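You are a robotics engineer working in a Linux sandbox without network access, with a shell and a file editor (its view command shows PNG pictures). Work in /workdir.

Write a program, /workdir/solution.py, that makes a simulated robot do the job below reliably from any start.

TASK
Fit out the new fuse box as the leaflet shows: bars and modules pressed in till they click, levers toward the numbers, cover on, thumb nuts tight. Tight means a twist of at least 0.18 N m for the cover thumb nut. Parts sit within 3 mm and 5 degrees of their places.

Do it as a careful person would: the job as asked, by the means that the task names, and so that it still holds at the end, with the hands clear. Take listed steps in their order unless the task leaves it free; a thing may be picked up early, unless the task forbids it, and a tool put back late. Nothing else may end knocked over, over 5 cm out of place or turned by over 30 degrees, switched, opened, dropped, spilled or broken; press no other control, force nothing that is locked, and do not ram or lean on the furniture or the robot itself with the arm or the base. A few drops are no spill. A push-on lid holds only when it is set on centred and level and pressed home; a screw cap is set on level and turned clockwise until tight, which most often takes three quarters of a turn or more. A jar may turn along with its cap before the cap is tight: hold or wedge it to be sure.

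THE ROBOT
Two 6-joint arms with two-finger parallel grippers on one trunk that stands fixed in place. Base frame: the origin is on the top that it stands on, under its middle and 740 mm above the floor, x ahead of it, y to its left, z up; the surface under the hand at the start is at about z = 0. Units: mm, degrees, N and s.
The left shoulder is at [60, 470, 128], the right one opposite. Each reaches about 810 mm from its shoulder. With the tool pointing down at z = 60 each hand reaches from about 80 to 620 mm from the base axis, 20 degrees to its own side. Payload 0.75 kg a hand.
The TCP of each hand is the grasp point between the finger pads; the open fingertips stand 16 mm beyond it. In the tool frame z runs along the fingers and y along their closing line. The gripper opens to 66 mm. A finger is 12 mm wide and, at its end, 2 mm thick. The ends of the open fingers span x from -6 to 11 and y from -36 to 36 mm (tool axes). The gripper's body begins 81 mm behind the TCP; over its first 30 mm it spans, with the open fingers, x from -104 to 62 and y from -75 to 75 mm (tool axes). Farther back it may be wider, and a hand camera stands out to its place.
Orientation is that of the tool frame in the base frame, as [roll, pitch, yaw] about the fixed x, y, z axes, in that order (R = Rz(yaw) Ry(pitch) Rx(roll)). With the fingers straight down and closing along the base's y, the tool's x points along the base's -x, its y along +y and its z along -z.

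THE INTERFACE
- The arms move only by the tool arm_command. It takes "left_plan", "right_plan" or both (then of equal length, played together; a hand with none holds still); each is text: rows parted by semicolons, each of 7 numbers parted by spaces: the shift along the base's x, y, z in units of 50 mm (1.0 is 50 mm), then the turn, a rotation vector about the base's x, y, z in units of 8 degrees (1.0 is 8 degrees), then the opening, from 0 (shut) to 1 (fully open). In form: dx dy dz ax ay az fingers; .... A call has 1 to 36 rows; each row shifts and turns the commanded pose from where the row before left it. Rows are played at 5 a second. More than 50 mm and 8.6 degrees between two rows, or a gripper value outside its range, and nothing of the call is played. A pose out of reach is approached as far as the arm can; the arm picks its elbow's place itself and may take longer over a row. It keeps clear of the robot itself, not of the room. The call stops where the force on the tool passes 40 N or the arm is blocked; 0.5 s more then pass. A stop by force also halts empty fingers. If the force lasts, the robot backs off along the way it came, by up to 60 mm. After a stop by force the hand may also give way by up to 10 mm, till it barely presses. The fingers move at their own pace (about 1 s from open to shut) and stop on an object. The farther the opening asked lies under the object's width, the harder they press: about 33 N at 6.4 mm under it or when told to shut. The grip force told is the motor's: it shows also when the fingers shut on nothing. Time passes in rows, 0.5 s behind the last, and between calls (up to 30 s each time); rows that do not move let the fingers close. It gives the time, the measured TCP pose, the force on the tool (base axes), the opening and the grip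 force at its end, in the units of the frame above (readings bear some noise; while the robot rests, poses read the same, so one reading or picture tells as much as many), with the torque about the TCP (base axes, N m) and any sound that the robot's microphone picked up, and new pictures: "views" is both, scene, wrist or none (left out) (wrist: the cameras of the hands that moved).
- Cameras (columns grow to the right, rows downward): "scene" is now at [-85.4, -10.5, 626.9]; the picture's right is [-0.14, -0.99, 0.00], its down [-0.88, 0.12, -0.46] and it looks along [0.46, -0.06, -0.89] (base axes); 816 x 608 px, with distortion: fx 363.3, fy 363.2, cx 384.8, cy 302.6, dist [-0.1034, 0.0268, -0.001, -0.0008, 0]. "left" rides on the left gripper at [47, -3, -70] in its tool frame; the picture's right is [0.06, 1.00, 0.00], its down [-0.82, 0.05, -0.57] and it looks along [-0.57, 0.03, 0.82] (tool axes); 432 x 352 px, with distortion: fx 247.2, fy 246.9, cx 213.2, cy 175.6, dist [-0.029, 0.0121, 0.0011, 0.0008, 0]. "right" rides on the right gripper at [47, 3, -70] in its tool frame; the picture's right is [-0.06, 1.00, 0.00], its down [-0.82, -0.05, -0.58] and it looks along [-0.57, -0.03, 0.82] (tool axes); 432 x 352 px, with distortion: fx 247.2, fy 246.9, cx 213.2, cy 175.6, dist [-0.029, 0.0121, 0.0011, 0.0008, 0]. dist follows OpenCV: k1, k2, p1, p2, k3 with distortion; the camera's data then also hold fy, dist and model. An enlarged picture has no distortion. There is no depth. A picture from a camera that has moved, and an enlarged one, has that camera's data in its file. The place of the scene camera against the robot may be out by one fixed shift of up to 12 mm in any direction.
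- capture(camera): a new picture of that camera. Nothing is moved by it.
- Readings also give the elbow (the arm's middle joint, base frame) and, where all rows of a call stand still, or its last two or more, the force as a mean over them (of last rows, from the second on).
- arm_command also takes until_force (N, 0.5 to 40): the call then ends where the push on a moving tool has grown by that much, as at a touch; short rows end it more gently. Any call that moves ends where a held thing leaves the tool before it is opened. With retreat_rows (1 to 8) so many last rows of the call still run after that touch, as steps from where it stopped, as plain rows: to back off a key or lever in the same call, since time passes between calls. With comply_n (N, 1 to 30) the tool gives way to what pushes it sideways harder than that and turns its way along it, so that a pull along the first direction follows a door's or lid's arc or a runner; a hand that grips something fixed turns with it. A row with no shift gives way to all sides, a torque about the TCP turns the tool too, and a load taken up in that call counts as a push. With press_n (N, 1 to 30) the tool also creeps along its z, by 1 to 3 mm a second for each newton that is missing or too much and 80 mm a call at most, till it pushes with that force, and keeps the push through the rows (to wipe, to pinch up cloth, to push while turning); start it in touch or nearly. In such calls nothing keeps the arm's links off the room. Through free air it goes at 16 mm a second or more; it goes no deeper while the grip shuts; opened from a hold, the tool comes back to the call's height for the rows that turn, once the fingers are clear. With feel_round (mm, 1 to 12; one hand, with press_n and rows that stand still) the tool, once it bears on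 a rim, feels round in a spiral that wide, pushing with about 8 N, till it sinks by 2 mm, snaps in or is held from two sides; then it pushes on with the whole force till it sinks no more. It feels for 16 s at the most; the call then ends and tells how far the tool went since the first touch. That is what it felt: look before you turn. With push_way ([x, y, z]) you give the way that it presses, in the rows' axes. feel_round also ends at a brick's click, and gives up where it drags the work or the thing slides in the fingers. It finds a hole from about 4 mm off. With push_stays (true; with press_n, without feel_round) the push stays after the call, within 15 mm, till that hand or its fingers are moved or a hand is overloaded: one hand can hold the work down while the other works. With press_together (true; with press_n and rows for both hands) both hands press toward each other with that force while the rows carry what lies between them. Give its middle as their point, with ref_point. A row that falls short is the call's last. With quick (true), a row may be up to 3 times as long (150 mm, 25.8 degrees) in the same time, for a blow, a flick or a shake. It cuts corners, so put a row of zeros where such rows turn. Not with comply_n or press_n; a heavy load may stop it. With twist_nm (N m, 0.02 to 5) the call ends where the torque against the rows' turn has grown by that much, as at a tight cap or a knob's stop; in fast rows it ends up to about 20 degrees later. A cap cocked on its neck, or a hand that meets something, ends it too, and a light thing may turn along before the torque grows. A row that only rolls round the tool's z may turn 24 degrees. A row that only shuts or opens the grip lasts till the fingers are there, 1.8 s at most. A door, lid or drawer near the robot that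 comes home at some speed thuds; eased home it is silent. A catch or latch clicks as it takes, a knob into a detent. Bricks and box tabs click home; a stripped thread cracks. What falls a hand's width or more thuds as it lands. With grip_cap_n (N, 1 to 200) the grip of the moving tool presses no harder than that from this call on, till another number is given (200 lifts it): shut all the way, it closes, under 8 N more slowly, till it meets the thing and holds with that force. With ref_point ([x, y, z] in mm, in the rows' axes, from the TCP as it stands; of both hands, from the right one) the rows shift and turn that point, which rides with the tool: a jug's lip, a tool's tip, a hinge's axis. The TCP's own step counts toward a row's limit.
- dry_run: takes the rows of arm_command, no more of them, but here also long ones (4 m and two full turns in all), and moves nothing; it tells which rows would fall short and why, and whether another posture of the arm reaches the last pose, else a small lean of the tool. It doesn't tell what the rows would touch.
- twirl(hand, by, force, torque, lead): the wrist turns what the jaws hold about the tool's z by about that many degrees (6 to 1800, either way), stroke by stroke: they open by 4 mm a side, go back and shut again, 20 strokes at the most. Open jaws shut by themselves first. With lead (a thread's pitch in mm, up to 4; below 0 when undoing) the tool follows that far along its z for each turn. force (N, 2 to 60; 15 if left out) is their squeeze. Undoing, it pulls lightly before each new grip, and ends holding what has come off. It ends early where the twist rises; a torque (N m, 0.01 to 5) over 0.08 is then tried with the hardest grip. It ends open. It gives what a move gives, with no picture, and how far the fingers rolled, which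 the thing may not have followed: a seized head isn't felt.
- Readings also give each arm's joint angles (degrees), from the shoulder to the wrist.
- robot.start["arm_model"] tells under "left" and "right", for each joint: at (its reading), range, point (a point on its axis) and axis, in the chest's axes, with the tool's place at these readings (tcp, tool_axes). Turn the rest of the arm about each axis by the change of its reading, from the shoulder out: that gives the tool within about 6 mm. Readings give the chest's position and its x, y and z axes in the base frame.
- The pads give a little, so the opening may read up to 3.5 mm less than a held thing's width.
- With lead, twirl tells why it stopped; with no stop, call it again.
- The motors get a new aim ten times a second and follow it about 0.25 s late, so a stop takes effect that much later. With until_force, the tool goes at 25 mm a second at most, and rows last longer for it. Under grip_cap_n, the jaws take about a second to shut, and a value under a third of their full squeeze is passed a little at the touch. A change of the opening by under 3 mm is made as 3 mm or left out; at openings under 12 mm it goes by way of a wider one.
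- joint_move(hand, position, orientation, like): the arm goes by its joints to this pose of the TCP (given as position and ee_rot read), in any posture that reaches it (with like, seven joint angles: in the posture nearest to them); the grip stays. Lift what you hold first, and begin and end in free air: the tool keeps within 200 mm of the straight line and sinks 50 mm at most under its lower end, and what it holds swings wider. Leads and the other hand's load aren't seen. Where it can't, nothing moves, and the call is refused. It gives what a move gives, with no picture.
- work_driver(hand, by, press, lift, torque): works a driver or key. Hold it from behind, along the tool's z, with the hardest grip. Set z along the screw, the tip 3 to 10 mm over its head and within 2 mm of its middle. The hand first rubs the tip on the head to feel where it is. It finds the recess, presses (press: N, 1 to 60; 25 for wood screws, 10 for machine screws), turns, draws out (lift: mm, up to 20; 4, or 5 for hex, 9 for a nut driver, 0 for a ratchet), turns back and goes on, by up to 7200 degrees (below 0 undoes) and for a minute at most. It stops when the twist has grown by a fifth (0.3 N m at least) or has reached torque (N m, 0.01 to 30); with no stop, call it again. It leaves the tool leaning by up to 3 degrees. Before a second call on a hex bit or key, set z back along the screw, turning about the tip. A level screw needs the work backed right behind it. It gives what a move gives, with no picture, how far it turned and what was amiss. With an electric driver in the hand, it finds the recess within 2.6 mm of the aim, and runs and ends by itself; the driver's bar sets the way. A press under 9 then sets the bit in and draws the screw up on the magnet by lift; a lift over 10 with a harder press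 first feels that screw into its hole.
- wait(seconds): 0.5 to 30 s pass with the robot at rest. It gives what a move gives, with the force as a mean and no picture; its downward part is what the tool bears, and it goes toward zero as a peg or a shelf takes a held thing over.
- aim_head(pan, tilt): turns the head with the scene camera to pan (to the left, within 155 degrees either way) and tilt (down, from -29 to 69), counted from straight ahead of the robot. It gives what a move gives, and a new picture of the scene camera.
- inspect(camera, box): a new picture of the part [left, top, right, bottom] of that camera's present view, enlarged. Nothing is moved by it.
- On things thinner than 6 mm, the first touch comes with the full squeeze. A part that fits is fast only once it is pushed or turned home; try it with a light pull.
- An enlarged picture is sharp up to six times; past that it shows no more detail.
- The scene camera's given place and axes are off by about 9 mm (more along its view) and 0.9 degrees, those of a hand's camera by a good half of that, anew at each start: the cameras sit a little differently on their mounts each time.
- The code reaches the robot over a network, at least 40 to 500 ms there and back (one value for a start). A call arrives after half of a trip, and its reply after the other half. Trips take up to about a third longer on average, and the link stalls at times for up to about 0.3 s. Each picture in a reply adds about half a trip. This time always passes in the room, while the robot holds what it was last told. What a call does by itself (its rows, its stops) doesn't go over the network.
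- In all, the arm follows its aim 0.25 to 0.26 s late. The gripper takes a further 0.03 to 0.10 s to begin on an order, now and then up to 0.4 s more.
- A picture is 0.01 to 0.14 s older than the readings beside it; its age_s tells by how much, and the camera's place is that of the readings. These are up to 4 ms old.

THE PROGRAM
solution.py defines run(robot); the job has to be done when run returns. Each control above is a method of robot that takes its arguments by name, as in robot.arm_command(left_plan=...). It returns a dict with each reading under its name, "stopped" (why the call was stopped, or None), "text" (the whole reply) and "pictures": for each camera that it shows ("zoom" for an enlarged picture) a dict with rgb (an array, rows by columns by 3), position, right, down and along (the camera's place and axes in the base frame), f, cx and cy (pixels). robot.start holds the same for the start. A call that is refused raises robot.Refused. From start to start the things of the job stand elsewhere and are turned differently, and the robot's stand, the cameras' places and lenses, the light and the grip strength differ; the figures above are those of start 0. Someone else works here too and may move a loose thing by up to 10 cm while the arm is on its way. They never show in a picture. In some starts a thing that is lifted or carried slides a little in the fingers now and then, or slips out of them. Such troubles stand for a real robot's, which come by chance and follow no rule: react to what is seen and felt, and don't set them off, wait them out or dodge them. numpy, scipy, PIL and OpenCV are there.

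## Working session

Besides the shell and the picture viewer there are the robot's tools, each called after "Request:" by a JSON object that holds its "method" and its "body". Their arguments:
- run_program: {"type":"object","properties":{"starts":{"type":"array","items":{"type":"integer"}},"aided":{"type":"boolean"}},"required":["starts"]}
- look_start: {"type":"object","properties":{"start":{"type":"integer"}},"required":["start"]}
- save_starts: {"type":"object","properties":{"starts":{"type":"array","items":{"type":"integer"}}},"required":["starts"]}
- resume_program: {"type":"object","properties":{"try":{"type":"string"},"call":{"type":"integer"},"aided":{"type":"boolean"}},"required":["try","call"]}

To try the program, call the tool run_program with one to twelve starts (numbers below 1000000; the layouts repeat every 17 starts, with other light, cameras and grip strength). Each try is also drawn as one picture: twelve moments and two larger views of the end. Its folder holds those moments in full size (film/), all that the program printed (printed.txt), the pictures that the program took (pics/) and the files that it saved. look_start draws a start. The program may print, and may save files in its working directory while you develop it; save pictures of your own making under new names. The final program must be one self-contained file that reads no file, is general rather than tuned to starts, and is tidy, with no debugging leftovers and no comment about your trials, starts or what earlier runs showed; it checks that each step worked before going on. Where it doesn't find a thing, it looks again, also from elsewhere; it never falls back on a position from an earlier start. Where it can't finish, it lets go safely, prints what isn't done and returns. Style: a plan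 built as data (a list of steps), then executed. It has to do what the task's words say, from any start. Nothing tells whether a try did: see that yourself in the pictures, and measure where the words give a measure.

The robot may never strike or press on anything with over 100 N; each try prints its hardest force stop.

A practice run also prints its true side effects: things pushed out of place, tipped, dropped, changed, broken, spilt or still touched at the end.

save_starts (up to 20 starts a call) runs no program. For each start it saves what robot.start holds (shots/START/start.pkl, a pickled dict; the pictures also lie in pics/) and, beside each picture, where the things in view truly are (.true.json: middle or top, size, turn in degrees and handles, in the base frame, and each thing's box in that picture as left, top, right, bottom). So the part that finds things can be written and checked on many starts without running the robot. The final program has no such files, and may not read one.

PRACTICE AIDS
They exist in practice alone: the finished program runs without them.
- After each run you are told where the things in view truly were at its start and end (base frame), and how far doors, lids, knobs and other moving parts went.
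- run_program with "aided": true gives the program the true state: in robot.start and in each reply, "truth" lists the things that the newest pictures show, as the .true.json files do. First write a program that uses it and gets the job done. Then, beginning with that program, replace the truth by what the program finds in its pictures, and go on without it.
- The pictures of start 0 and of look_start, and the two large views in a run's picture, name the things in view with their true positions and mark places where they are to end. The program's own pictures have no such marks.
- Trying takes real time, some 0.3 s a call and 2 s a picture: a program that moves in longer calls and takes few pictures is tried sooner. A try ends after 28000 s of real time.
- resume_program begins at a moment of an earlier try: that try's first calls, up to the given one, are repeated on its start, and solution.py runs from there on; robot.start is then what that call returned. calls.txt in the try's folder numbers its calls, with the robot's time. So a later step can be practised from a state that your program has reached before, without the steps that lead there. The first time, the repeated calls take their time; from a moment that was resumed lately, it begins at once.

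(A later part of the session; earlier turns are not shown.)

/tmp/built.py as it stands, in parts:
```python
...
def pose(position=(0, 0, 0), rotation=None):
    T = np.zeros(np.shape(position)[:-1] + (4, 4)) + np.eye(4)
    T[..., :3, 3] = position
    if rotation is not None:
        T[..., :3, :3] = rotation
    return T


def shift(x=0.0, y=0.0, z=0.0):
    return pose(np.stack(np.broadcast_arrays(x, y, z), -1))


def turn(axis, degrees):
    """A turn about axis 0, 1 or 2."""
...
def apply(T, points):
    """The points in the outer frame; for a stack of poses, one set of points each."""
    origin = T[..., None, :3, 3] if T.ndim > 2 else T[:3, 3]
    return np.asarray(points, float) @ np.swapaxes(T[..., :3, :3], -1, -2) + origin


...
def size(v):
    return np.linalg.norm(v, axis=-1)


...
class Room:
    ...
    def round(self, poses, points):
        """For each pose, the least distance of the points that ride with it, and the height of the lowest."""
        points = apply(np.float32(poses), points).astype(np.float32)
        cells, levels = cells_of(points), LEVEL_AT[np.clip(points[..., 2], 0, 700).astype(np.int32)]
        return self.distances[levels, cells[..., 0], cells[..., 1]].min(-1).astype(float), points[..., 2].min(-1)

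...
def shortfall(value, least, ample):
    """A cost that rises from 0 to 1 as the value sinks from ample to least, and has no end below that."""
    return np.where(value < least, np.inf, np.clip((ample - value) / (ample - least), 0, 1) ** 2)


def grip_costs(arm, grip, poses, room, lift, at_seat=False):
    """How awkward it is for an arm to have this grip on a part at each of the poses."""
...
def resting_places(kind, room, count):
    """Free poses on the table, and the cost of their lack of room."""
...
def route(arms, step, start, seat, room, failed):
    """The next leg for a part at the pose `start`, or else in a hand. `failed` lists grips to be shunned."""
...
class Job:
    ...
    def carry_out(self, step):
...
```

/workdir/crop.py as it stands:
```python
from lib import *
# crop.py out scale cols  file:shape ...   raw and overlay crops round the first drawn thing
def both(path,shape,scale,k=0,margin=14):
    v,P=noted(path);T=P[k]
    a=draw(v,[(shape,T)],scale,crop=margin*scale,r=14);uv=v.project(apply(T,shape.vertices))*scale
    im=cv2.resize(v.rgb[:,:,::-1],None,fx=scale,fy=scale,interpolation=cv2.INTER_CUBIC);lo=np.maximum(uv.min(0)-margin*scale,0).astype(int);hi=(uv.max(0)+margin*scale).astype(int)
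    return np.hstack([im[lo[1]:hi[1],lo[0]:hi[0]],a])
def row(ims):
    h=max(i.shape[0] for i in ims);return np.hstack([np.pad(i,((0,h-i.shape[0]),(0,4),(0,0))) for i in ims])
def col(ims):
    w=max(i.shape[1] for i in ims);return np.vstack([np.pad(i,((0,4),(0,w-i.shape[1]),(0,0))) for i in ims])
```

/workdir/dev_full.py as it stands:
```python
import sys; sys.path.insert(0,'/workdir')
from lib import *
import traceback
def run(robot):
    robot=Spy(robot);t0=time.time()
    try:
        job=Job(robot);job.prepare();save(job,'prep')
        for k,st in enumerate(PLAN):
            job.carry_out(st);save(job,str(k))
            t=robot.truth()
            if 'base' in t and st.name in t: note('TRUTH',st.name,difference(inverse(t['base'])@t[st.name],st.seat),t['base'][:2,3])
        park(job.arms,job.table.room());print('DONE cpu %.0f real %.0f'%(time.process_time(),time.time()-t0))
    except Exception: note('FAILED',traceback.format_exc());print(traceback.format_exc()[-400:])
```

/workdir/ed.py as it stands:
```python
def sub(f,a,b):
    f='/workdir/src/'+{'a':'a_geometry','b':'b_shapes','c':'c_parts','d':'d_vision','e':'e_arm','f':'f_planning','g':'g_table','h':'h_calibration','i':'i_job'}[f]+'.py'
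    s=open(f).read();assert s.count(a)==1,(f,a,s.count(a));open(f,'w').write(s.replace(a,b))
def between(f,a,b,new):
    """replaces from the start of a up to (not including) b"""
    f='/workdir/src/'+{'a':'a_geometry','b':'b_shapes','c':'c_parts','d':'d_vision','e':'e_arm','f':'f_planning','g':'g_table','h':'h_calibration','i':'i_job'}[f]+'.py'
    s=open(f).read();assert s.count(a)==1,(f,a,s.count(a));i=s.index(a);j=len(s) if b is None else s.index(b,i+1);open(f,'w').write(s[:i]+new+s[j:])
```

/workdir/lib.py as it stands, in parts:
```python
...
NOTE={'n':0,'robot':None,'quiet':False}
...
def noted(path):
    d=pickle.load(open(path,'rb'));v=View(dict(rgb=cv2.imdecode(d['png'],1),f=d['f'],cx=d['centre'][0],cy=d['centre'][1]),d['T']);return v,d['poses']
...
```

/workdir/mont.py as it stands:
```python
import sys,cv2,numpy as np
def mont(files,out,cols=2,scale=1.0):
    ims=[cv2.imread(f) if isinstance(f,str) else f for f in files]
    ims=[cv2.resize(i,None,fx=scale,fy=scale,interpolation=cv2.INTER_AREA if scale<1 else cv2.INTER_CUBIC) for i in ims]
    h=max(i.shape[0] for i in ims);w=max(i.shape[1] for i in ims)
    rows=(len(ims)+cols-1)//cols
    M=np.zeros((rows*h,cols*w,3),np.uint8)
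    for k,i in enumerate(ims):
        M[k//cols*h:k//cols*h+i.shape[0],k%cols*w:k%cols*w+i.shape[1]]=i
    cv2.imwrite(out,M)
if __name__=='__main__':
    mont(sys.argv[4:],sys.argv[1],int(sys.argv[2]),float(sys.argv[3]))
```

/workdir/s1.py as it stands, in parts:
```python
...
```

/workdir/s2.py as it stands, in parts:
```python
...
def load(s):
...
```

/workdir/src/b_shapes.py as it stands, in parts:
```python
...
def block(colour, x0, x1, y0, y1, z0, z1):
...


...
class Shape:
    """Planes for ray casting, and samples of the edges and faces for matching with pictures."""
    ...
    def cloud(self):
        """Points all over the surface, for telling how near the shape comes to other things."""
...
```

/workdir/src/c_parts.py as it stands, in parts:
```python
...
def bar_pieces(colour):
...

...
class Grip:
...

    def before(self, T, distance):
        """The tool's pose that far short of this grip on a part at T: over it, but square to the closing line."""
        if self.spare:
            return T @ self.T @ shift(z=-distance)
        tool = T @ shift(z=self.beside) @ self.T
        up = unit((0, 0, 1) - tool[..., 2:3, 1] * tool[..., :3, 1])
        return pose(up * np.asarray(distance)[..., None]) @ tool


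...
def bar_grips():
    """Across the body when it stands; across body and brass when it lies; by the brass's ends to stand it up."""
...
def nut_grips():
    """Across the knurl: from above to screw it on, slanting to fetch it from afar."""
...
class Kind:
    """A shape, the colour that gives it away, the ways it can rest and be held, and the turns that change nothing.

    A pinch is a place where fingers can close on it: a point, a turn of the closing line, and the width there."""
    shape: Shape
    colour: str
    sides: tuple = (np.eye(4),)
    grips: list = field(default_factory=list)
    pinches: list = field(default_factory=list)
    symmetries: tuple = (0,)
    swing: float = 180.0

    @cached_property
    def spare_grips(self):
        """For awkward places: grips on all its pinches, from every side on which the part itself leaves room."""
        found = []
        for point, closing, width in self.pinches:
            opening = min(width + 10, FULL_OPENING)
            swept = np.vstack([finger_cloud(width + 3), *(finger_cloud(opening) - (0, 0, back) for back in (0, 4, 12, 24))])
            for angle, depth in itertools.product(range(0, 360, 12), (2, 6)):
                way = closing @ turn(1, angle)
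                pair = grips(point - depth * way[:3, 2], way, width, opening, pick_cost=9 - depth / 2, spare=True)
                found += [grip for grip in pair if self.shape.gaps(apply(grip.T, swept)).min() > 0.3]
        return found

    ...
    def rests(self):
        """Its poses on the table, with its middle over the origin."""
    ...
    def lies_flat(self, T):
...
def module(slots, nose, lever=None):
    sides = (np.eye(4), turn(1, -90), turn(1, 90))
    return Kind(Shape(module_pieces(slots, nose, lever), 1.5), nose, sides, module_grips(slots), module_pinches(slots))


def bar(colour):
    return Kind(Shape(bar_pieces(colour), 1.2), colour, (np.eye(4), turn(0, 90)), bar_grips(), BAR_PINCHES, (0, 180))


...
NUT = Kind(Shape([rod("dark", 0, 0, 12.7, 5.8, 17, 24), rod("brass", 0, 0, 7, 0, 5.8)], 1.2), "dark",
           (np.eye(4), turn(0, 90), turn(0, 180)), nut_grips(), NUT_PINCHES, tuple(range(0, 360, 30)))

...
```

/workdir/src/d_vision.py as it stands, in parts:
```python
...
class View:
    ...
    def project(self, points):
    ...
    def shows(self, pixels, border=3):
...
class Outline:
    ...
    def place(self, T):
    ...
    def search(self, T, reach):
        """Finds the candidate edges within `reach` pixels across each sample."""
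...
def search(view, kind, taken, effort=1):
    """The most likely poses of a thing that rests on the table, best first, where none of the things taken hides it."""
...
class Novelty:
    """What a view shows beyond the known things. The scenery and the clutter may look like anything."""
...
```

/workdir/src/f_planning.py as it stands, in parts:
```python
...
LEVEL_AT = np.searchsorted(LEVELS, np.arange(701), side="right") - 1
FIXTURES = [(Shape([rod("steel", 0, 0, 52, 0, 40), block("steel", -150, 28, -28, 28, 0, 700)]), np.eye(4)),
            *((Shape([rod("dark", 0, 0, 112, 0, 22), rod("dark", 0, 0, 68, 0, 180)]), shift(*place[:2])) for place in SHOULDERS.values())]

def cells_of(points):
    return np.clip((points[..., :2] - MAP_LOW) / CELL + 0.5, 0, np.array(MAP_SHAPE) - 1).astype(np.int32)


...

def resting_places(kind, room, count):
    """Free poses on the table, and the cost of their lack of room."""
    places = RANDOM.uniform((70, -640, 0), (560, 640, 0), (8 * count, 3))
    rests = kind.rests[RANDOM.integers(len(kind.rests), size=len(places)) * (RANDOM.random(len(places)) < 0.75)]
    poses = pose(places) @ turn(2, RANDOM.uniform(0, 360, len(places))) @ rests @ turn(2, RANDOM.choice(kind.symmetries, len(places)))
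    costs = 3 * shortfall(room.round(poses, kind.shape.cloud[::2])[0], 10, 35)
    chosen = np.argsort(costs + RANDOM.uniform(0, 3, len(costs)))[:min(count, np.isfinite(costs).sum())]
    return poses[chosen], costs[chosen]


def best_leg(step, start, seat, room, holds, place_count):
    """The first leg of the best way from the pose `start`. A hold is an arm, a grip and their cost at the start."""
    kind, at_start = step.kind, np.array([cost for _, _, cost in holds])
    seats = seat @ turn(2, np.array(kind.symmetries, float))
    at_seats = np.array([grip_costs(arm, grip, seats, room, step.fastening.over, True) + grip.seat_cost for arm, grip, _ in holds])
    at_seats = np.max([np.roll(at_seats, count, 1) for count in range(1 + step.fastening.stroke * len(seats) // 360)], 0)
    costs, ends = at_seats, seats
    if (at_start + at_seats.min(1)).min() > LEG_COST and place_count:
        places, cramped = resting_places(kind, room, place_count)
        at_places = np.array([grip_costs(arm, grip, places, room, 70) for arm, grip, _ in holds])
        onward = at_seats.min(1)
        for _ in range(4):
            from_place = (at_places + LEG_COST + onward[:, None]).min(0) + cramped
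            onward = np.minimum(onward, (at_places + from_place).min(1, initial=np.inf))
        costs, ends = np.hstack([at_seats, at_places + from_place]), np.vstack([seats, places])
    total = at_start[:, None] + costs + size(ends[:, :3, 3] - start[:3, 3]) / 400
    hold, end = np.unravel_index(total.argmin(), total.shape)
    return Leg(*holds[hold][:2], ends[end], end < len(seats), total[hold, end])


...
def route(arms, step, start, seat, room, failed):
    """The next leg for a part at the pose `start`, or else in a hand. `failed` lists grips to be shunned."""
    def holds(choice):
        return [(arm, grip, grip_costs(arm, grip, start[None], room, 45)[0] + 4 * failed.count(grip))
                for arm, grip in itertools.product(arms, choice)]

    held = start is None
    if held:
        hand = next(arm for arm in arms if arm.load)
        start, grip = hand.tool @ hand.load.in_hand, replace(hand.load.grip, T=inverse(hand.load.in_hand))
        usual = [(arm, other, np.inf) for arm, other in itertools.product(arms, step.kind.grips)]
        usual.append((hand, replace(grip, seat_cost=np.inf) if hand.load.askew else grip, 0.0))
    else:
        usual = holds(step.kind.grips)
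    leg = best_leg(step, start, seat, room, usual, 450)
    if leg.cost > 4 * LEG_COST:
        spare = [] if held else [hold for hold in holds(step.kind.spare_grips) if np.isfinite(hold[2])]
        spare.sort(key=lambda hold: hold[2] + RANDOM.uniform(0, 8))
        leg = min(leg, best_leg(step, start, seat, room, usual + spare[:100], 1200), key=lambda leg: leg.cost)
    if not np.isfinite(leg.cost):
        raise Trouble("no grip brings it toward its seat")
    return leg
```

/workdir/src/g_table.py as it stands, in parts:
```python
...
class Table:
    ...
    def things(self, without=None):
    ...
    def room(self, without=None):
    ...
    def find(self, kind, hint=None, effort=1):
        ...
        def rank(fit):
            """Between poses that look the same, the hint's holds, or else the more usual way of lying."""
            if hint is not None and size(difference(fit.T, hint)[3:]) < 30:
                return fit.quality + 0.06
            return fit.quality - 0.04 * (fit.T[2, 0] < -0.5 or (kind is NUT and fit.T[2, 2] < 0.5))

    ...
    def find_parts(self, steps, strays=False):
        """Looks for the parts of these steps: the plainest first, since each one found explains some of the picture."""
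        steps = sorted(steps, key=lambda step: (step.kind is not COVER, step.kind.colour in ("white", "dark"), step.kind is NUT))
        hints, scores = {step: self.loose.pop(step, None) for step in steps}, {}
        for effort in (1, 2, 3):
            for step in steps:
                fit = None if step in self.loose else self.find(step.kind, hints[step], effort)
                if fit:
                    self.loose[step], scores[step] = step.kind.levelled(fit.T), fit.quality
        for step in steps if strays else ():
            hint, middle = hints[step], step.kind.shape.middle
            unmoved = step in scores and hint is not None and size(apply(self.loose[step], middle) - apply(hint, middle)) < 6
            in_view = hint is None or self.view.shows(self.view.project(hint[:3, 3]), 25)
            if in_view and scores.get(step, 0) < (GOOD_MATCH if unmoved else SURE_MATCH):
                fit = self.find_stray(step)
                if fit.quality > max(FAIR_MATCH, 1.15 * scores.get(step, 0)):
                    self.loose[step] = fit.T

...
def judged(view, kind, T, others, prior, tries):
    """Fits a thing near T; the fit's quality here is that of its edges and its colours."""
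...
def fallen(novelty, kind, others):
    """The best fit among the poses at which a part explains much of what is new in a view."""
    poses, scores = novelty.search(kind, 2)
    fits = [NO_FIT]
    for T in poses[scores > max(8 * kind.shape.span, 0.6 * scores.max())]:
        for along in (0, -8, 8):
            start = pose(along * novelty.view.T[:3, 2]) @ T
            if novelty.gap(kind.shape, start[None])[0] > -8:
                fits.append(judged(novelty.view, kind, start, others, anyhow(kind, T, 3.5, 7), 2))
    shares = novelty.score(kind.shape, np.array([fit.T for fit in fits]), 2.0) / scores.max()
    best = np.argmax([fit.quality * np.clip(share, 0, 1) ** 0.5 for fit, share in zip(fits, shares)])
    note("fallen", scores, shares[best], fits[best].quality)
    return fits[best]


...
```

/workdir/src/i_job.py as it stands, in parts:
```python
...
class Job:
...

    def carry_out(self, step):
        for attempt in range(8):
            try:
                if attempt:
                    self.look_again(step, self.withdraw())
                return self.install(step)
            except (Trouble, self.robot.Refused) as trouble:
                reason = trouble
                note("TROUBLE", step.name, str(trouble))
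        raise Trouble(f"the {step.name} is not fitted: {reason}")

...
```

```bash
cd /workdir && cat > /tmp/e5.py <<'EOF'
from ed import *
between('f','FIXTURES = [','def cells_of','''FOOT_ROOM = Shape([rod("dark", 0, 0, radius, 0, height) for radius, height in ((112, 80), (100, 128), (72, 180))])
FIXTURES = [(Shape([rod("steel", 0, 0, 52, 0, 40), block("steel", -150, 28, -28, 28, 0, 700)]), np.eye(4)),
            *((FOOT_ROOM, shift(*place[:2])) for place in SHOULDERS.values())]


''')
between('f','def resting_places','def best_leg','''def resting_places(kind, room, count):
    """Free poses on the table, away from the arms' feet, and the cost of their lack of room or steadiness."""
    places = RANDOM.uniform((70, -640, 0), (560, 640, 0), (8 * count, 3))
    places = places[np.all([size((places - shoulder)[:, :2]) > 215 for shoulder in SHOULDERS.values()], 0)]
    sides = RANDOM.integers(len(kind.unsteadiness), size=len(places)) * (RANDOM.random(len(places)) < 0.75)
    poses = pose(places) @ turn(2, RANDOM.uniform(0, 360, len(places))) @ kind.rests[sides] @ turn(2, RANDOM.choice(kind.symmetries, len(places)))
    costs = 3 * shortfall(room.round(poses, kind.shape.cloud[::2])[0], 10, 35)
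    chosen = np.argsort(costs + RANDOM.uniform(0, 3, len(costs)))[:min(count, np.isfinite(costs).sum())]
    return poses[chosen], costs[chosen] + np.array(kind.unsteadiness)[sides[chosen]]


''')
sub('f','''`failed` lists grips to be shunned."""
    def holds(choice):
        return [(arm, grip, grip_costs(arm, grip, start[None], room, 45)[0] + 4 * failed.count(grip))
                for arm, grip in itertools.product(arms, choice)]
''','''Grips like the failed ones are shunned."""
    def holds(choice):
        return [(arm, grip, grip_costs(arm, grip, start[None], room, 45)[0] + 5 * sum(map(grip.is_like, failed)))
                for arm, grip in itertools.product(arms, choice)]
''')
sub('f','usual, 450)','usual, 520)')
sub('c','''    def before(self, T, distance):''','''    def is_like(self, other):
        return size(self.T[:3, :3].ravel() - other.T[:3, :3].ravel()) < 0.5

    def before(self, T, distance):''')
sub('c','''    A pinch is a place where fingers can close on it: a point, a turn of the closing line, and the width there."""''','''    It is set down only on the first few of its sides, each at the cost of its unsteadiness.
    A pinch is a place where fingers can close on it: a point, a turn of the closing line, and the width there."""''')
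sub('c','''    sides: tuple = (np.eye(4),)
''','''    sides: tuple = (np.eye(4),)
    unsteadiness: tuple = (0,)
''')
sub('c','nose, sides, module_grips','nose, sides, (0, 0, 0), module_grips')
sub('c','''    return Kind(Shape(bar_pieces(colour), 1.2), colour, (np.eye(4), turn(0, 90)), bar_grips(), BAR_PINCHES, (0, 180))''','''    sides = (np.eye(4), turn(0, 90), turn(1, 90), turn(0, 180))
    return Kind(Shape(bar_pieces(colour), 1.2), colour, sides, (0, 0, 9), bar_grips(), BAR_PINCHES, (0, 180))''')
sub('c','turn(0, 180)), nut_grips()','turn(0, 180)), (0, 6), nut_grips()')
sub('g','''        hints, scores = {step: self.loose.pop(step, None) for step in steps}, {}
''','''        hints, scores = {step: self.loose.pop(step, None) for step in steps}, {}
        hints = {step: T if T is not None and step.kind.lies_flat(T) else None for step, T in hints.items()}
''')
sub('g','''fit.quality - 0.04 * (fit.T[2, 0] < -0.5 or (kind is NUT and fit.T[2, 2] < 0.5))''','''fit.quality - 0.04 * (min(fit.T[2, 0], fit.T[2, 2]) < -0.5 or (kind is NUT and fit.T[2, 2] < 0.5))''')
sub('i','''    def carry_out(self, step):
''','''    def carry_out(self, step):
        self.failed_grips = []
''')
EOF
python /tmp/e5.py && python s1.py 030 031 | tail -9 && python s2.py 'range(12,21)' 2; cat p4.py | head -30
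```

```text
10 030_start63 earth bar [('earth terminal bar', [397.0, 130.0, 7.0], 90)] False
11 030_start63 main switch [('main switch', [225.0, 47.0, 66.0], 7)] True
12 031_start75 neutral bar [('neutral terminal bar', [218.0, -7.0, 36.0], 0)] True
13 031_start75 earth bar [('earth terminal bar', [372.0, -18.0, 7.0], 90)] True
14 031_start75 main switch [('main switch', [448.0, -184.0, 18.0], 90)] False
15 031_start75 earth leakage switch [('earth leakage switch', [-46.0, 522.0, -722.0], 90)] True
16 031_start86 neutral bar [] True
17 031_start88 neutral bar [('neutral terminal bar', [252.0, -13.0, 36.0], 180)] True
18 031_start89 neutral bar [('neutral terminal bar', [251.0, -265.0, 39.0], 90)] True
12 neutral bar ([218.0, -7.0, 36.0], 0) full:8/1665 25/1662 6/1640 21/1596 | 0.67 [-1  2  1] 0 | 0.68 [0 2 0] 0 7s
13 earth bar ([372.0, -18.0, 7.0], 90) full:28/1908 21/1841 30/1788 43/1759 | 0.40 [-12   1  15] 91 | 0.39 [-12   1  16] 91 8s
14 main switch ([448.0, -184.0, 18.0], 90) full:6/4813 4/4627 19/4298 13/3631
from p3 import *
import resource
for run,state,k,at in (('029_start60','0',1,None),('029_start69','8',9,None),('029_start67','6',7,(306,-281,104))):
    r=R();r.Refused=Exception;job=restore(r,f'runs/{run}/state_{state}.pkl');t=job.table;st=PLAN[k]
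    if at: t.loose[st]=shift(*at[:2])@turn(2,at[2]+180)@st.kind.rests[1]
    t0=time.time();n=len(st.kind.spare_grips);t1=time.time()
    leg=route(job.arms,st,t.loose[st],t.base@st.seat,t.room(st),[]);tool=t.loose[st]@leg.grip.T
    print(run,n,'%.1f %.1f'%(t1-t0,time.time()-t1),leg.arm.hand,leg.grip.spare,leg.grip.width,apply(leg.grip.T,FINGER_END),tool[:3,2],round(leg.cost,1),leg.to[:3,3],leg.to[2,:3],resource.getrusage(0).ru_maxrss//1000)Traceback (most recent call last):
  File "/workdir/s2.py", line 21, in <module>
    v,_=noted(s['zoom']);t0=time.time();N=Novelty(v,t.things(),sc,t.clutter)
        ~~~~~^^^^^^^^^^^
  File "/workdir/lib.py", line 59, in noted
    d=pickle.load(open(path,'rb'));v=View(dict(rgb=cv2.imdecode(d['png'],1),f=d['f'],cx=d['centre'][0],cy=d['centre'][1]),d['T']);return v,d['poses']
                  ~~~~^^^^^^^^^^^
FileNotFoundError: [Errno 2] No such file or directory: '/workdir/runs/031_start75/n0444.pkl'
```

```bash
cd /workdir && cat > q.py <<'EOF'
from s2 import *
NOTE['quiet']=True
S=pickle.load(open('drops.pkl','rb'))
for i in (4,16,17,18,2,7,11):
    s=S[i];job,t,st,sc=load(s);k=st.kind;v,_=noted(s['zoom']);f=fallen(Novelty(v,t.things(),sc,t.clutter),k,t.things()+sc);T=f.T;out='%d %.2f '%(i,f.quality)
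    for n in range(5):
        t0=time.time()
        try: leg=route(job.arms,st,T,t.base@st.seat,t.room(st),[])
        except Trouble as e: out+=str(e);break
        out+='| %s %s w%d c%.0f %s %s %.0fs '%(leg.arm.hand,'spare'*leg.grip.spare,leg.grip.width,leg.cost,leg.to[:2,3].round(),leg.to[2,:3].round(),time.time()-t0);T=leg.to
        if leg.final: break
    print(out,flush=True)
st=PLAN[11];t.seated=PLAN[:11];t.loose={}
for side in (1,2):
  for xy in ((400,-100),(100,150)):
    T=shift(*xy)@turn(2,40)@NUT.rests[side];out='nut %d '%side
    for n in range(5):
        t0=time.time()
        try: leg=route(job.arms,st,T,t.base@st.seat,t.room(st),[])
        except Trouble as e: out+=str(e);break
        out+='| %s %s w%d c%.0f %s %s %.0fs '%(leg.arm.hand,'spare'*leg.grip.spare,leg.grip.width,leg.cost,leg.to[:2,3].round(),leg.to[2,:3].round(),time.time()-t0);T=leg.to
        if leg.final: break
    print(out,flush=True)
EOF
python q.py; python mont.py view/a.png 2 0.5 runs/031_start75/n0175.jpg runs/031_start75/n0495.jpg
```

```text
4 0.57 no grip brings it toward its seat
16 0.66 | left spare w14 c57 [474. 136.] [-1.  0.  0.] 2s | left  w14 c17 [391.  -3.] [0. 0. 1.] 1s | right  w14 c2 [ 349. -188.] [0. 0. 1.] 0s 
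17 0.57 | left spare w14 c58 [382. 146.] [-1.  0.  0.] 2s | right  w14 c17 [ 376. -228.] [0. 0. 1.] 1s | right  w14 c1 [ 149. -142.] [0. 0. 1.] 0s 
18 0.50 | right  w23 c28 [ 101. -149.] [ 0. -1.  0.] 1s | right  w62 c15 [  87. -117.] [0. 0. 1.] 1s | right  w14 c1 [ 307. -167.] [0. 0. 1.] 0s 
2 0.52 | right  w45 c17 [  91. -166.] [0. 0. 1.] 1s | right  w45 c2 [240.  26.] [0. 0. 1.] 0s 
7 0.61 | left  w45 c16 [126. 264.] [0. 0. 1.] 1s | left  w45 c1 [232. 128.] [0. 0. 1.] 0s 
11 0.54 | left  w45 c1 [265. 140.] [0. 0. 1.] 0s 
nut 1 | right  w26 c22 [ 108. -106.] [0. 0. 1.] 1s | left  w26 c2 [205. 166.] [0. 0. 1.] 0s 
nut 1 | left spare w26 c55 [182. 253.] [-1.  1.  0.] 3s | left  w26 c18 [199. 263.] [0. 0. 1.] 1s | left  w26 c0 [205. 166.] [0. 0. 1.] 0s 
nut 2 | right spare w26 c61 [ 195. -250.] [0. 1. 0.] 3s | right  w26 c21 [116. -83.] [0. 0. 1.] 1s | left  w26 c2 [205. 166.] [0. 0. 1.] 0s 
nut 2 | left spare w26 c60 [489. 462.] [-1. -1.  0.] 3s | left  w26 c19 [289. 459.] [0. 0. 1.] 1s | left  w26 c1 [205. 166.] [0. 0. 1.] 0s 
```

View /workdir/view/a.png

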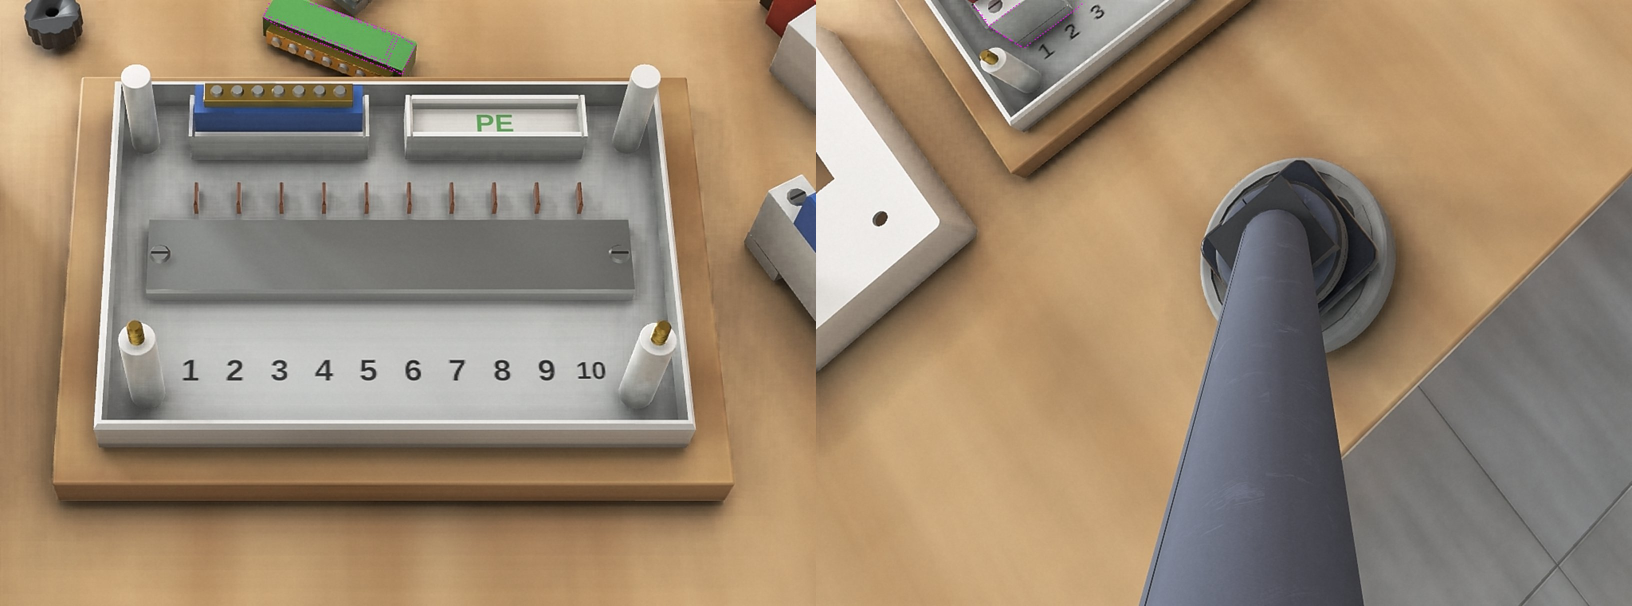

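```bash
cd /workdir && cat > /tmp/e6.py <<'EOF'
from ed import *
sub('c','''        for point, closing, width in self.pinches:
            opening = min(width + 10, FULL_OPENING)
''','''        for (point, closing, width), play in itertools.product(self.pinches, (10, 5)):
            opening, cost = min(width + play, FULL_OPENING), 14 - play / 2
''')
sub('c','pick_cost=9 - depth / 2','pick_cost=cost - depth / 2')
sub('g','''    poses, scores = novelty.search(kind, 2)
    fits = [NO_FIT]
    for T in poses[scores > max(8 * kind.shape.span, 0.6 * scores.max())]:
''','''    view, (poses, scores), fits = novelty.view, novelty.search(kind, 2), [NO_FIT]
    whole = view.shows(view.project(apply(poses, kind.shape.vertices))).all(1)
    for T in poses[whole & (scores > max(8 * kind.shape.span, 0.6 * scores.max()))]:
''')
sub('g','pose(along * novelty.view.T[:3, 2])','pose(along * view.T[:3, 2])')
sub('g','judged(novelty.view, kind, start','judged(view, kind, start')
EOF
python /tmp/e6.py && sed -i 's/for i in (4,16,17,18,2,7,11)/for i in (4,4,16)/; /^st=PLAN\[11\]/,$d' q.py && python q.py && python u3.py '(0,0,0,0,0)' | cut -c1-150; cp dev_full.py solution.py; sed -i "s/park(job.arms,job.table.room());print/job.finish();print/; s/print(traceback.format_exc()\[-400:\])/print(traceback.format_exc()[-120:])/" dev_full.py; cp dev_full.py solution.py
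```

```text
4 0.57 | right spare w23 c56 [ 516. -526.] [ 0. -1.  0.] 3s | right  w62 c16 [  75. -230.] [0. 0. 1.] 1s | right  w14 c0 [ 162. -214.] [0. 0. 1.] 0s 
4 0.57 | right spare w23 c56 [ 493. -600.] [ 0. -1.  0.] 2s | right  w62 c19 [ 554. -546.] [0. 0. 1.] 1s | right  w14 c2 [ 162. -214.] [0. 0. 1.] 0s 
16 0.66 | left spare w14 c56 [449. 124.] [1. 0. 0.] 3s | left  w14 c17 [339. -17.] [0. 0. 1.] 1s | right  w14 c2 [ 349. -188.] [0. 0. 1.] 0s 
(0, 0, 0, 0, 0) 34 base 0.42 0  1 low [(0.42, 'steel'), (0.46, 'green'), (0.48, 'orange')] 30s
(0, 0, 0, 0, 0) 36 base 0.40 0  3 low [(0.4, 'green'), (0.4, 'steel'), (0.4, 'yellow')] 26s
(0, 0, 0, 0, 0) 38 base 0.43 1  2 low [(0.42, 'yellow'), (0.43, 'steel'), (0.47, 'dark')] 26s
(0, 0, 0, 0, 0) 40 base 0.41 1  2 low [(0.34, 'yellow'), (0.39, 'purple'), (0.41, 'green')] 27s
(0, 0, 0, 0, 0) 41 base 0.43 1  2 low [(0.43, 'steel'), (0.43, 'yellow'), (0.44, 'green')] 26s
(0, 0, 0, 0, 0) 42 base 0.44 1  3 low [(0.18, 'white'), (0.35, 'green'), (0.35, 'green')] 28s
(0, 0, 0, 0, 0) 44 base 0.49 1  2 low [(0.45, 'dark'), (0.45, 'yellow'), (0.47, 'white')] 25s
(0, 0, 0, 0, 0) 47 base 0.42 1  2 low [(0.37, 'yellow'), (0.42, 'steel'), (0.43, 'blue')] 24s
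(0, 0, 0, 0, 0) 48 base 0.41 2  2 low [(0.41, 'steel'), (0.44, 'green'), (0.45, 'orange')] 24s
(0, 0, 0, 0, 0) 50 base 0.37 2  2 low [(0.37, 'steel'), (0.41, 'green'), (0.44, 'orange')] 23s
```

Request:
{"method": "run_program", "body": {"starts": [103,105,106,92,77], "aided": true}}

```text
start 103: the program ran to its end; ended at 1689 s after 966 calls; force stops 0; side effects: none; picture: runs/033_start103/film.png
truly, at the start (base frame, mm): fuse box base middle [285.0, -239.0, 42.0], turned -87.0 degrees; fuse box cover middle [171.0, 57.0, 31.0], turned -80.0 degrees; neutral terminal bar middle [390.0, 12.0, 7.0], turned 21.0 degrees; earth terminal bar middle [411.0, 165.0, 7.0], turned 23.0 degrees; main switch middle [550.0, -630.0, 18.0], turned -101.0 degrees; earth leakage switch middle [369.0, -541.0, 37.0], turned -91.0 degrees; circuit breaker middle [263.0, -518.0, 37.0], turned -105.0 degrees; circuit breaker middle [273.0, -428.0, 37.0], turned -77.0 degrees; circuit breaker middle [353.0, -664.0, 37.0], turned -109.0 degrees; circuit breaker middle [265.0, -475.0, 37.0], turned -90.0 degrees; circuit breaker middle [190.0, -605.0, 37.0], turned -64.0 degrees; blank module middle [422.0, -347.0, 9.0], turned 5.0 degrees; cover thumb nut middle [353.0, -433.0, 9.0], turned -174.0 degrees; cover thumb nut middle [427.0, -468.0, 9.0], turned -31.0 degrees; wing nut middle [380.0, 400.0, 11.0], turned -78.0 degrees; wing nut middle [440.0, 370.0, 11.0], turned -70.0 degrees
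truly, at the end (base frame, mm): fuse box base middle [286.0, -240.0, 42.0], turned -87.0 degrees; fuse box cover middle [286.0, -241.0, 62.0], turned -87.0 degrees; main switch middle [282.0, -169.0, 61.0], turned -86.0 degrees; earth leakage switch middle [284.0, -205.0, 61.0], turned -86.0 degrees; circuit breaker middle [285.0, -232.0, 61.0], turned -87.0 degrees; circuit breaker middle [287.0, -250.0, 61.0], turned -87.0 degrees; circuit breaker middle [288.0, -268.0, 61.0], turned -87.0 degrees; circuit breaker middle [288.0, -286.0, 61.0], turned -87.0 degrees; circuit breaker middle [289.0, -304.0, 61.0], turned -87.0 degrees; blank module middle [291.0, -322.0, 58.0], turned -86.0 degrees; cover thumb nut middle [231.0, -341.0, 83.0], turned 16.0 degrees; cover thumb nut middle [221.0, -146.0, 83.0], turned -169.0 degrees; pulley bracket leaflet middle [589.0, 600.0, 133.0], turned -90.0 degrees; keeper bar middle [350.0, 600.0, 18.0], turned -90.0 degrees; wooden bar rest middle [350.0, 600.0, 7.0], turned -90.0 degrees; wing nut middle [380.0, 400.0, 11.0], turned -78.0 degrees
DONE cpu 144 real 2431

start 105: the program ran to its end; ended at 1668 s after 987 calls; force stops 0; side effects: none; picture: runs/033_start105/film.png
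truly, at the start (base frame, mm): fuse box base middle [208.0, -95.0, 42.0], turned 93.0 degrees; fuse box cover middle [211.0, 232.0, 31.0], turned 102.0 degrees; neutral terminal bar middle [411.0, 156.0, 7.0], turned -94.0 degrees; earth terminal bar middle [463.0, 266.0, 7.0], turned -16.0 degrees; main switch middle [381.0, -98.0, 18.0], turned 3.0 degrees; earth leakage switch middle [381.0, -512.0, 18.0], turned -30.0 degrees; circuit breaker middle [282.0, -365.0, 37.0], turned -96.0 degrees; circuit breaker middle [281.0, -270.0, 37.0], turned -83.0 degrees; circuit breaker middle [220.0, -469.0, 37.0], turned -82.0 degrees; circuit breaker middle [178.0, -289.0, 37.0], turned -92.0 degrees; circuit breaker middle [318.0, -420.0, 37.0], turned -72.0 degrees; blank module middle [479.0, -384.0, 9.0], turned 23.0 degrees; cover thumb nut middle [360.0, -294.0, 9.0], turned -137.0 degrees; cover thumb nut middle [370.0, 65.0, 9.0], turned 123.0 degrees; wing nut middle [380.0, 475.0, 11.0], turned -98.0 degrees; wing nut middle [440.0, 445.0, 11.0], turned -86.0 degrees
truly, at the end (base frame, mm): fuse box base middle [208.0, -95.0, 42.0], turned 93.0 degrees; fuse box cover middle [208.0, -95.0, 62.0], turned 93.0 degrees; earth terminal bar middle [144.0, -52.0, 48.0], turned -87.0 degrees; main switch middle [211.0, -167.0, 61.0], turned 93.0 degrees; earth leakage switch middle [209.0, -131.0, 61.0], turned 93.0 degrees; circuit breaker middle [208.0, -104.0, 61.0], turned 93.0 degrees; circuit breaker middle [207.0, -87.0, 61.0], turned 93.0 degrees; circuit breaker middle [207.0, -68.0, 61.0], turned 93.0 degrees; circuit breaker middle [206.0, -50.0, 61.0], turned 93.0 degrees; circuit breaker middle [205.0, -32.0, 61.0], turned 93.0 degrees; blank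 module middle [204.0, -15.0, 57.0], turned 93.0 degrees; cover thumb nut middle [272.0, -190.0, 83.0], turned 148.0 degrees; cover thumb nut middle [263.0, 6.0, 83.0], turned -87.0 degrees; wing nut middle [380.0, 550.0, 11.0], turned -78.0 degrees; wing nut middle [440.0, 520.0, 11.0], turned -70.0 degrees; wing nut middle [380.0, 475.0, 11.0], turned -98.0 degrees
DONE cpu 153 real 2392

start 106: the program ran to its end; ended at 1596 s after 970 calls; force stops 0; side effects: none; picture: runs/033_start106/film.png
truly, at the start (base frame, mm): fuse box base middle [253.0, -214.0, 42.0], turned -86.0 degrees; fuse box cover middle [215.0, 108.0, 31.0], turned -99.0 degrees; neutral terminal bar middle [522.0, 136.0, 7.0], turned 110.0 degrees; earth terminal bar middle [402.0, 98.0, 7.0], turned 84.0 degrees; main switch middle [361.0, -425.0, 37.0], turned -93.0 degrees; earth leakage switch middle [404.0, -602.0, 18.0], turned 88.0 degrees; circuit breaker middle [367.0, -520.0, 37.0], turned -80.0 degrees; circuit breaker middle [216.0, -399.0, 37.0], turned -101.0 degrees; circuit breaker middle [275.0, -634.0, 37.0], turned -105.0 degrees; circuit breaker middle [266.0, -511.0, 37.0], turned -80.0 degrees; circuit breaker middle [163.0, -568.0, 37.0], turned -57.0 degrees; blank module middle [474.0, -482.0, 9.0], turned -16.0 degrees; cover thumb nut middle [390.0, 16.0, 9.0], turned 57.0 degrees; cover thumb nut middle [415.0, -124.0, 9.0], turned -88.0 degrees; wing nut middle [380.0, 400.0, 11.0], turned -78.0 degrees; wing nut middle [440.0, 370.0, 11.0], turned -70.0 degrees
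truly, at the end (base frame, mm): fuse box base middle [252.0, -216.0, 42.0], turned -86.0 degrees; fuse box cover middle [252.0, -216.0, 62.0], turned -86.0 degrees; main switch middle [246.0, -145.0, 61.0], turned -85.0 degrees; earth leakage switch middle [249.0, -181.0, 61.0], turned -85.0 degrees; circuit breaker middle [251.0, -208.0, 61.0], turned -85.0 degrees; circuit breaker middle [252.0, -226.0, 61.0], turned -85.0 degrees; circuit breaker middle [254.0, -244.0, 61.0], turned -85.0 degrees; circuit breaker middle [255.0, -262.0, 61.0], turned -85.0 degrees; circuit breaker middle [257.0, -279.0, 61.0], turned -86.0 degrees; blank module middle [258.0, -298.0, 57.0], turned -85.0 degrees; cover thumb nut middle [184.0, -123.0, 83.0], turned 1.0 degrees; cover thumb nut middle [199.0, -319.0, 83.0], turned -170.0 degrees; pulley bracket leaflet middle [589.0, 600.0, 133.0], turned -90.0 degrees; keeper bar middle [350.0, 600.0, 18.0], turned -90.0 degrees; wooden bar rest middle [350.0, 600.0, 7.0], turned -90.0 degrees; wing nut middle [380.0, 400.0, 11.0], turned -78.0 degrees
DONE cpu 147 real 2375

start 92: the program ran to its end; ended at 1883 s after 1247 calls; force stops 0; side effects: none; picture: runs/033_start92/film.png
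truly, at the start (base frame, mm): fuse box base middle [246.0, -38.0, 42.0], turned -90.0 degrees; fuse box cover middle [221.0, 256.0, 31.0], turned -87.0 degrees; neutral terminal bar middle [488.0, 399.0, 7.0], turned 120.0 degrees; earth terminal bar middle [420.0, 346.0, 12.0], turned -66.0 degrees; main switch middle [379.0, -253.0, 18.0], turned 38.0 degrees; earth leakage switch middle [483.0, -460.0, 18.0], turned -68.0 degrees; circuit breaker middle [261.0, -332.0, 37.0], turned -99.0 degrees; circuit breaker middle [237.0, -221.0, 37.0], turned -62.0 degrees; circuit breaker middle [230.0, -433.0, 37.0], turned -100.0 degrees; circuit breaker middle [257.0, -288.0, 37.0], turned -89.0 degrees; circuit breaker middle [142.0, -320.0, 37.0], turned -66.0 degrees; blank module middle [403.0, -14.0, 9.0], turned -7.0 degrees; cover thumb nut middle [382.0, 112.0, 9.0], turned 120.0 degrees; cover thumb nut middle [367.0, 206.0, 9.0], turned -164.0 degrees; fuse box leaflet middle [589.0, -5.0, 133.0], turned -90.0 degrees; line cleat middle [370.0, 425.0, 13.0], turned -84.0 degrees
truly, at the end (base frame, mm): fuse box base middle [245.0, -39.0, 42.0], turned -91.0 degrees; fuse box cover middle [246.0, -39.0, 62.0], turned -90.0 degrees; earth terminal bar middle [306.0, -85.0, 48.0], turned 89.0 degrees; main switch middle [246.0, 33.0, 61.0], turned -91.0 degrees; earth leakage switch middle [246.0, -3.0, 61.0], turned -91.0 degrees; circuit breaker middle [245.0, -30.0, 61.0], turned -90.0 degrees; circuit breaker middle [245.0, -48.0, 61.0], turned -90.0 degrees; circuit breaker middle [245.0, -66.0, 61.0], turned -90.0 degrees; circuit breaker middle [245.0, -84.0, 61.0], turned -90.0 degrees; circuit breaker middle [245.0, -102.0, 62.0], turned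 -90.0 degrees; blank module middle [244.0, -120.0, 57.0], turned -90.0 degrees; cover thumb nut middle [184.0, -136.0, 83.0], turned 136.0 degrees; cover thumb nut middle [186.0, 60.0, 83.0], turned -40.0 degrees; wing nut middle [380.0, 525.0, 11.0], turned -98.0 degrees; wing nut middle [440.0, 570.0, 11.0], turned -70.0 degrees; wing nut middle [440.0, 495.0, 11.0], turned -86.0 degrees
DONE cpu 235 real 2883

start 77: the program ran to its end; ended at 1812 s after 1072 calls; force stops 0; side effects: none; picture: runs/033_start77/film.png
truly, at the start (base frame, mm): fuse box base middle [255.0, -28.0, 42.0], turned 99.0 degrees; fuse box cover middle [242.0, 267.0, 31.0], turned 156.0 degrees; neutral terminal bar middle [430.0, 71.0, 7.0], turned 89.0 degrees; earth terminal bar middle [512.0, 259.0, 7.0], turned 37.0 degrees; main switch middle [507.0, -379.0, 18.0], turned 78.0 degrees; earth leakage switch middle [391.0, -419.0, 18.0], turned -154.0 degrees; circuit breaker middle [162.0, -251.0, 37.0], turned -101.0 degrees; circuit breaker middle [322.0, -217.0, 37.0], turned -98.0 degrees; circuit breaker middle [340.0, -332.0, 37.0], turned -89.0 degrees; circuit breaker middle [353.0, -273.0, 37.0], turned -110.0 degrees; circuit breaker middle [235.0, -321.0, 37.0], turned -90.0 degrees; blank module middle [235.0, -456.0, 9.0], turned 105.0 degrees; cover thumb nut middle [434.0, -283.0, 9.0], turned -170.0 degrees; cover thumb nut middle [427.0, -37.0, 9.0], turned 34.0 degrees; fuse box leaflet middle [589.0, -5.0, 133.0], turned -90.0 degrees; stripped gear middle [220.0, -560.0, 10.0], turned -90.0 degrees
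truly, at the end (base frame, mm): fuse box base middle [256.0, -28.0, 42.0], turned 99.0 degrees; fuse box cover middle [255.0, -27.0, 62.0], turned 99.0 degrees; neutral terminal bar middle [202.0, -83.0, 48.0], turned -81.0 degrees; main switch middle [267.0, -99.0, 61.0], turned 100.0 degrees; earth leakage switch middle [261.0, -63.0, 61.0], turned 99.0 degrees; circuit breaker middle [257.0, -37.0, 62.0], turned 100.0 degrees; circuit breaker middle [254.0, -19.0, 61.0], turned 99.0 degrees; circuit breaker middle [251.0, -1.0, 61.0], turned 99.0 degrees; circuit breaker middle [249.0, 16.0, 61.0], turned 99.0 degrees; circuit breaker middle [246.0, 34.0, 61.0], turned 99.0 degrees; blank module middle [243.0, 53.0, 58.0], turned 99.0 degrees; cover thumb nut middle [330.0, -115.0, 83.0], turned 30.0 degrees; cover thumb nut middle [299.0, 79.0, 83.0], turned -175.0 degrees; wing nut middle [380.0, 525.0, 11.0], turned -98.0 degrees; wing nut middle [440.0, 570.0, 11.0], turned -70.0 degrees; wing nut middle [440.0, 495.0, 11.0], turned -86.0 degrees
DONE cpu 193 real 2569
```

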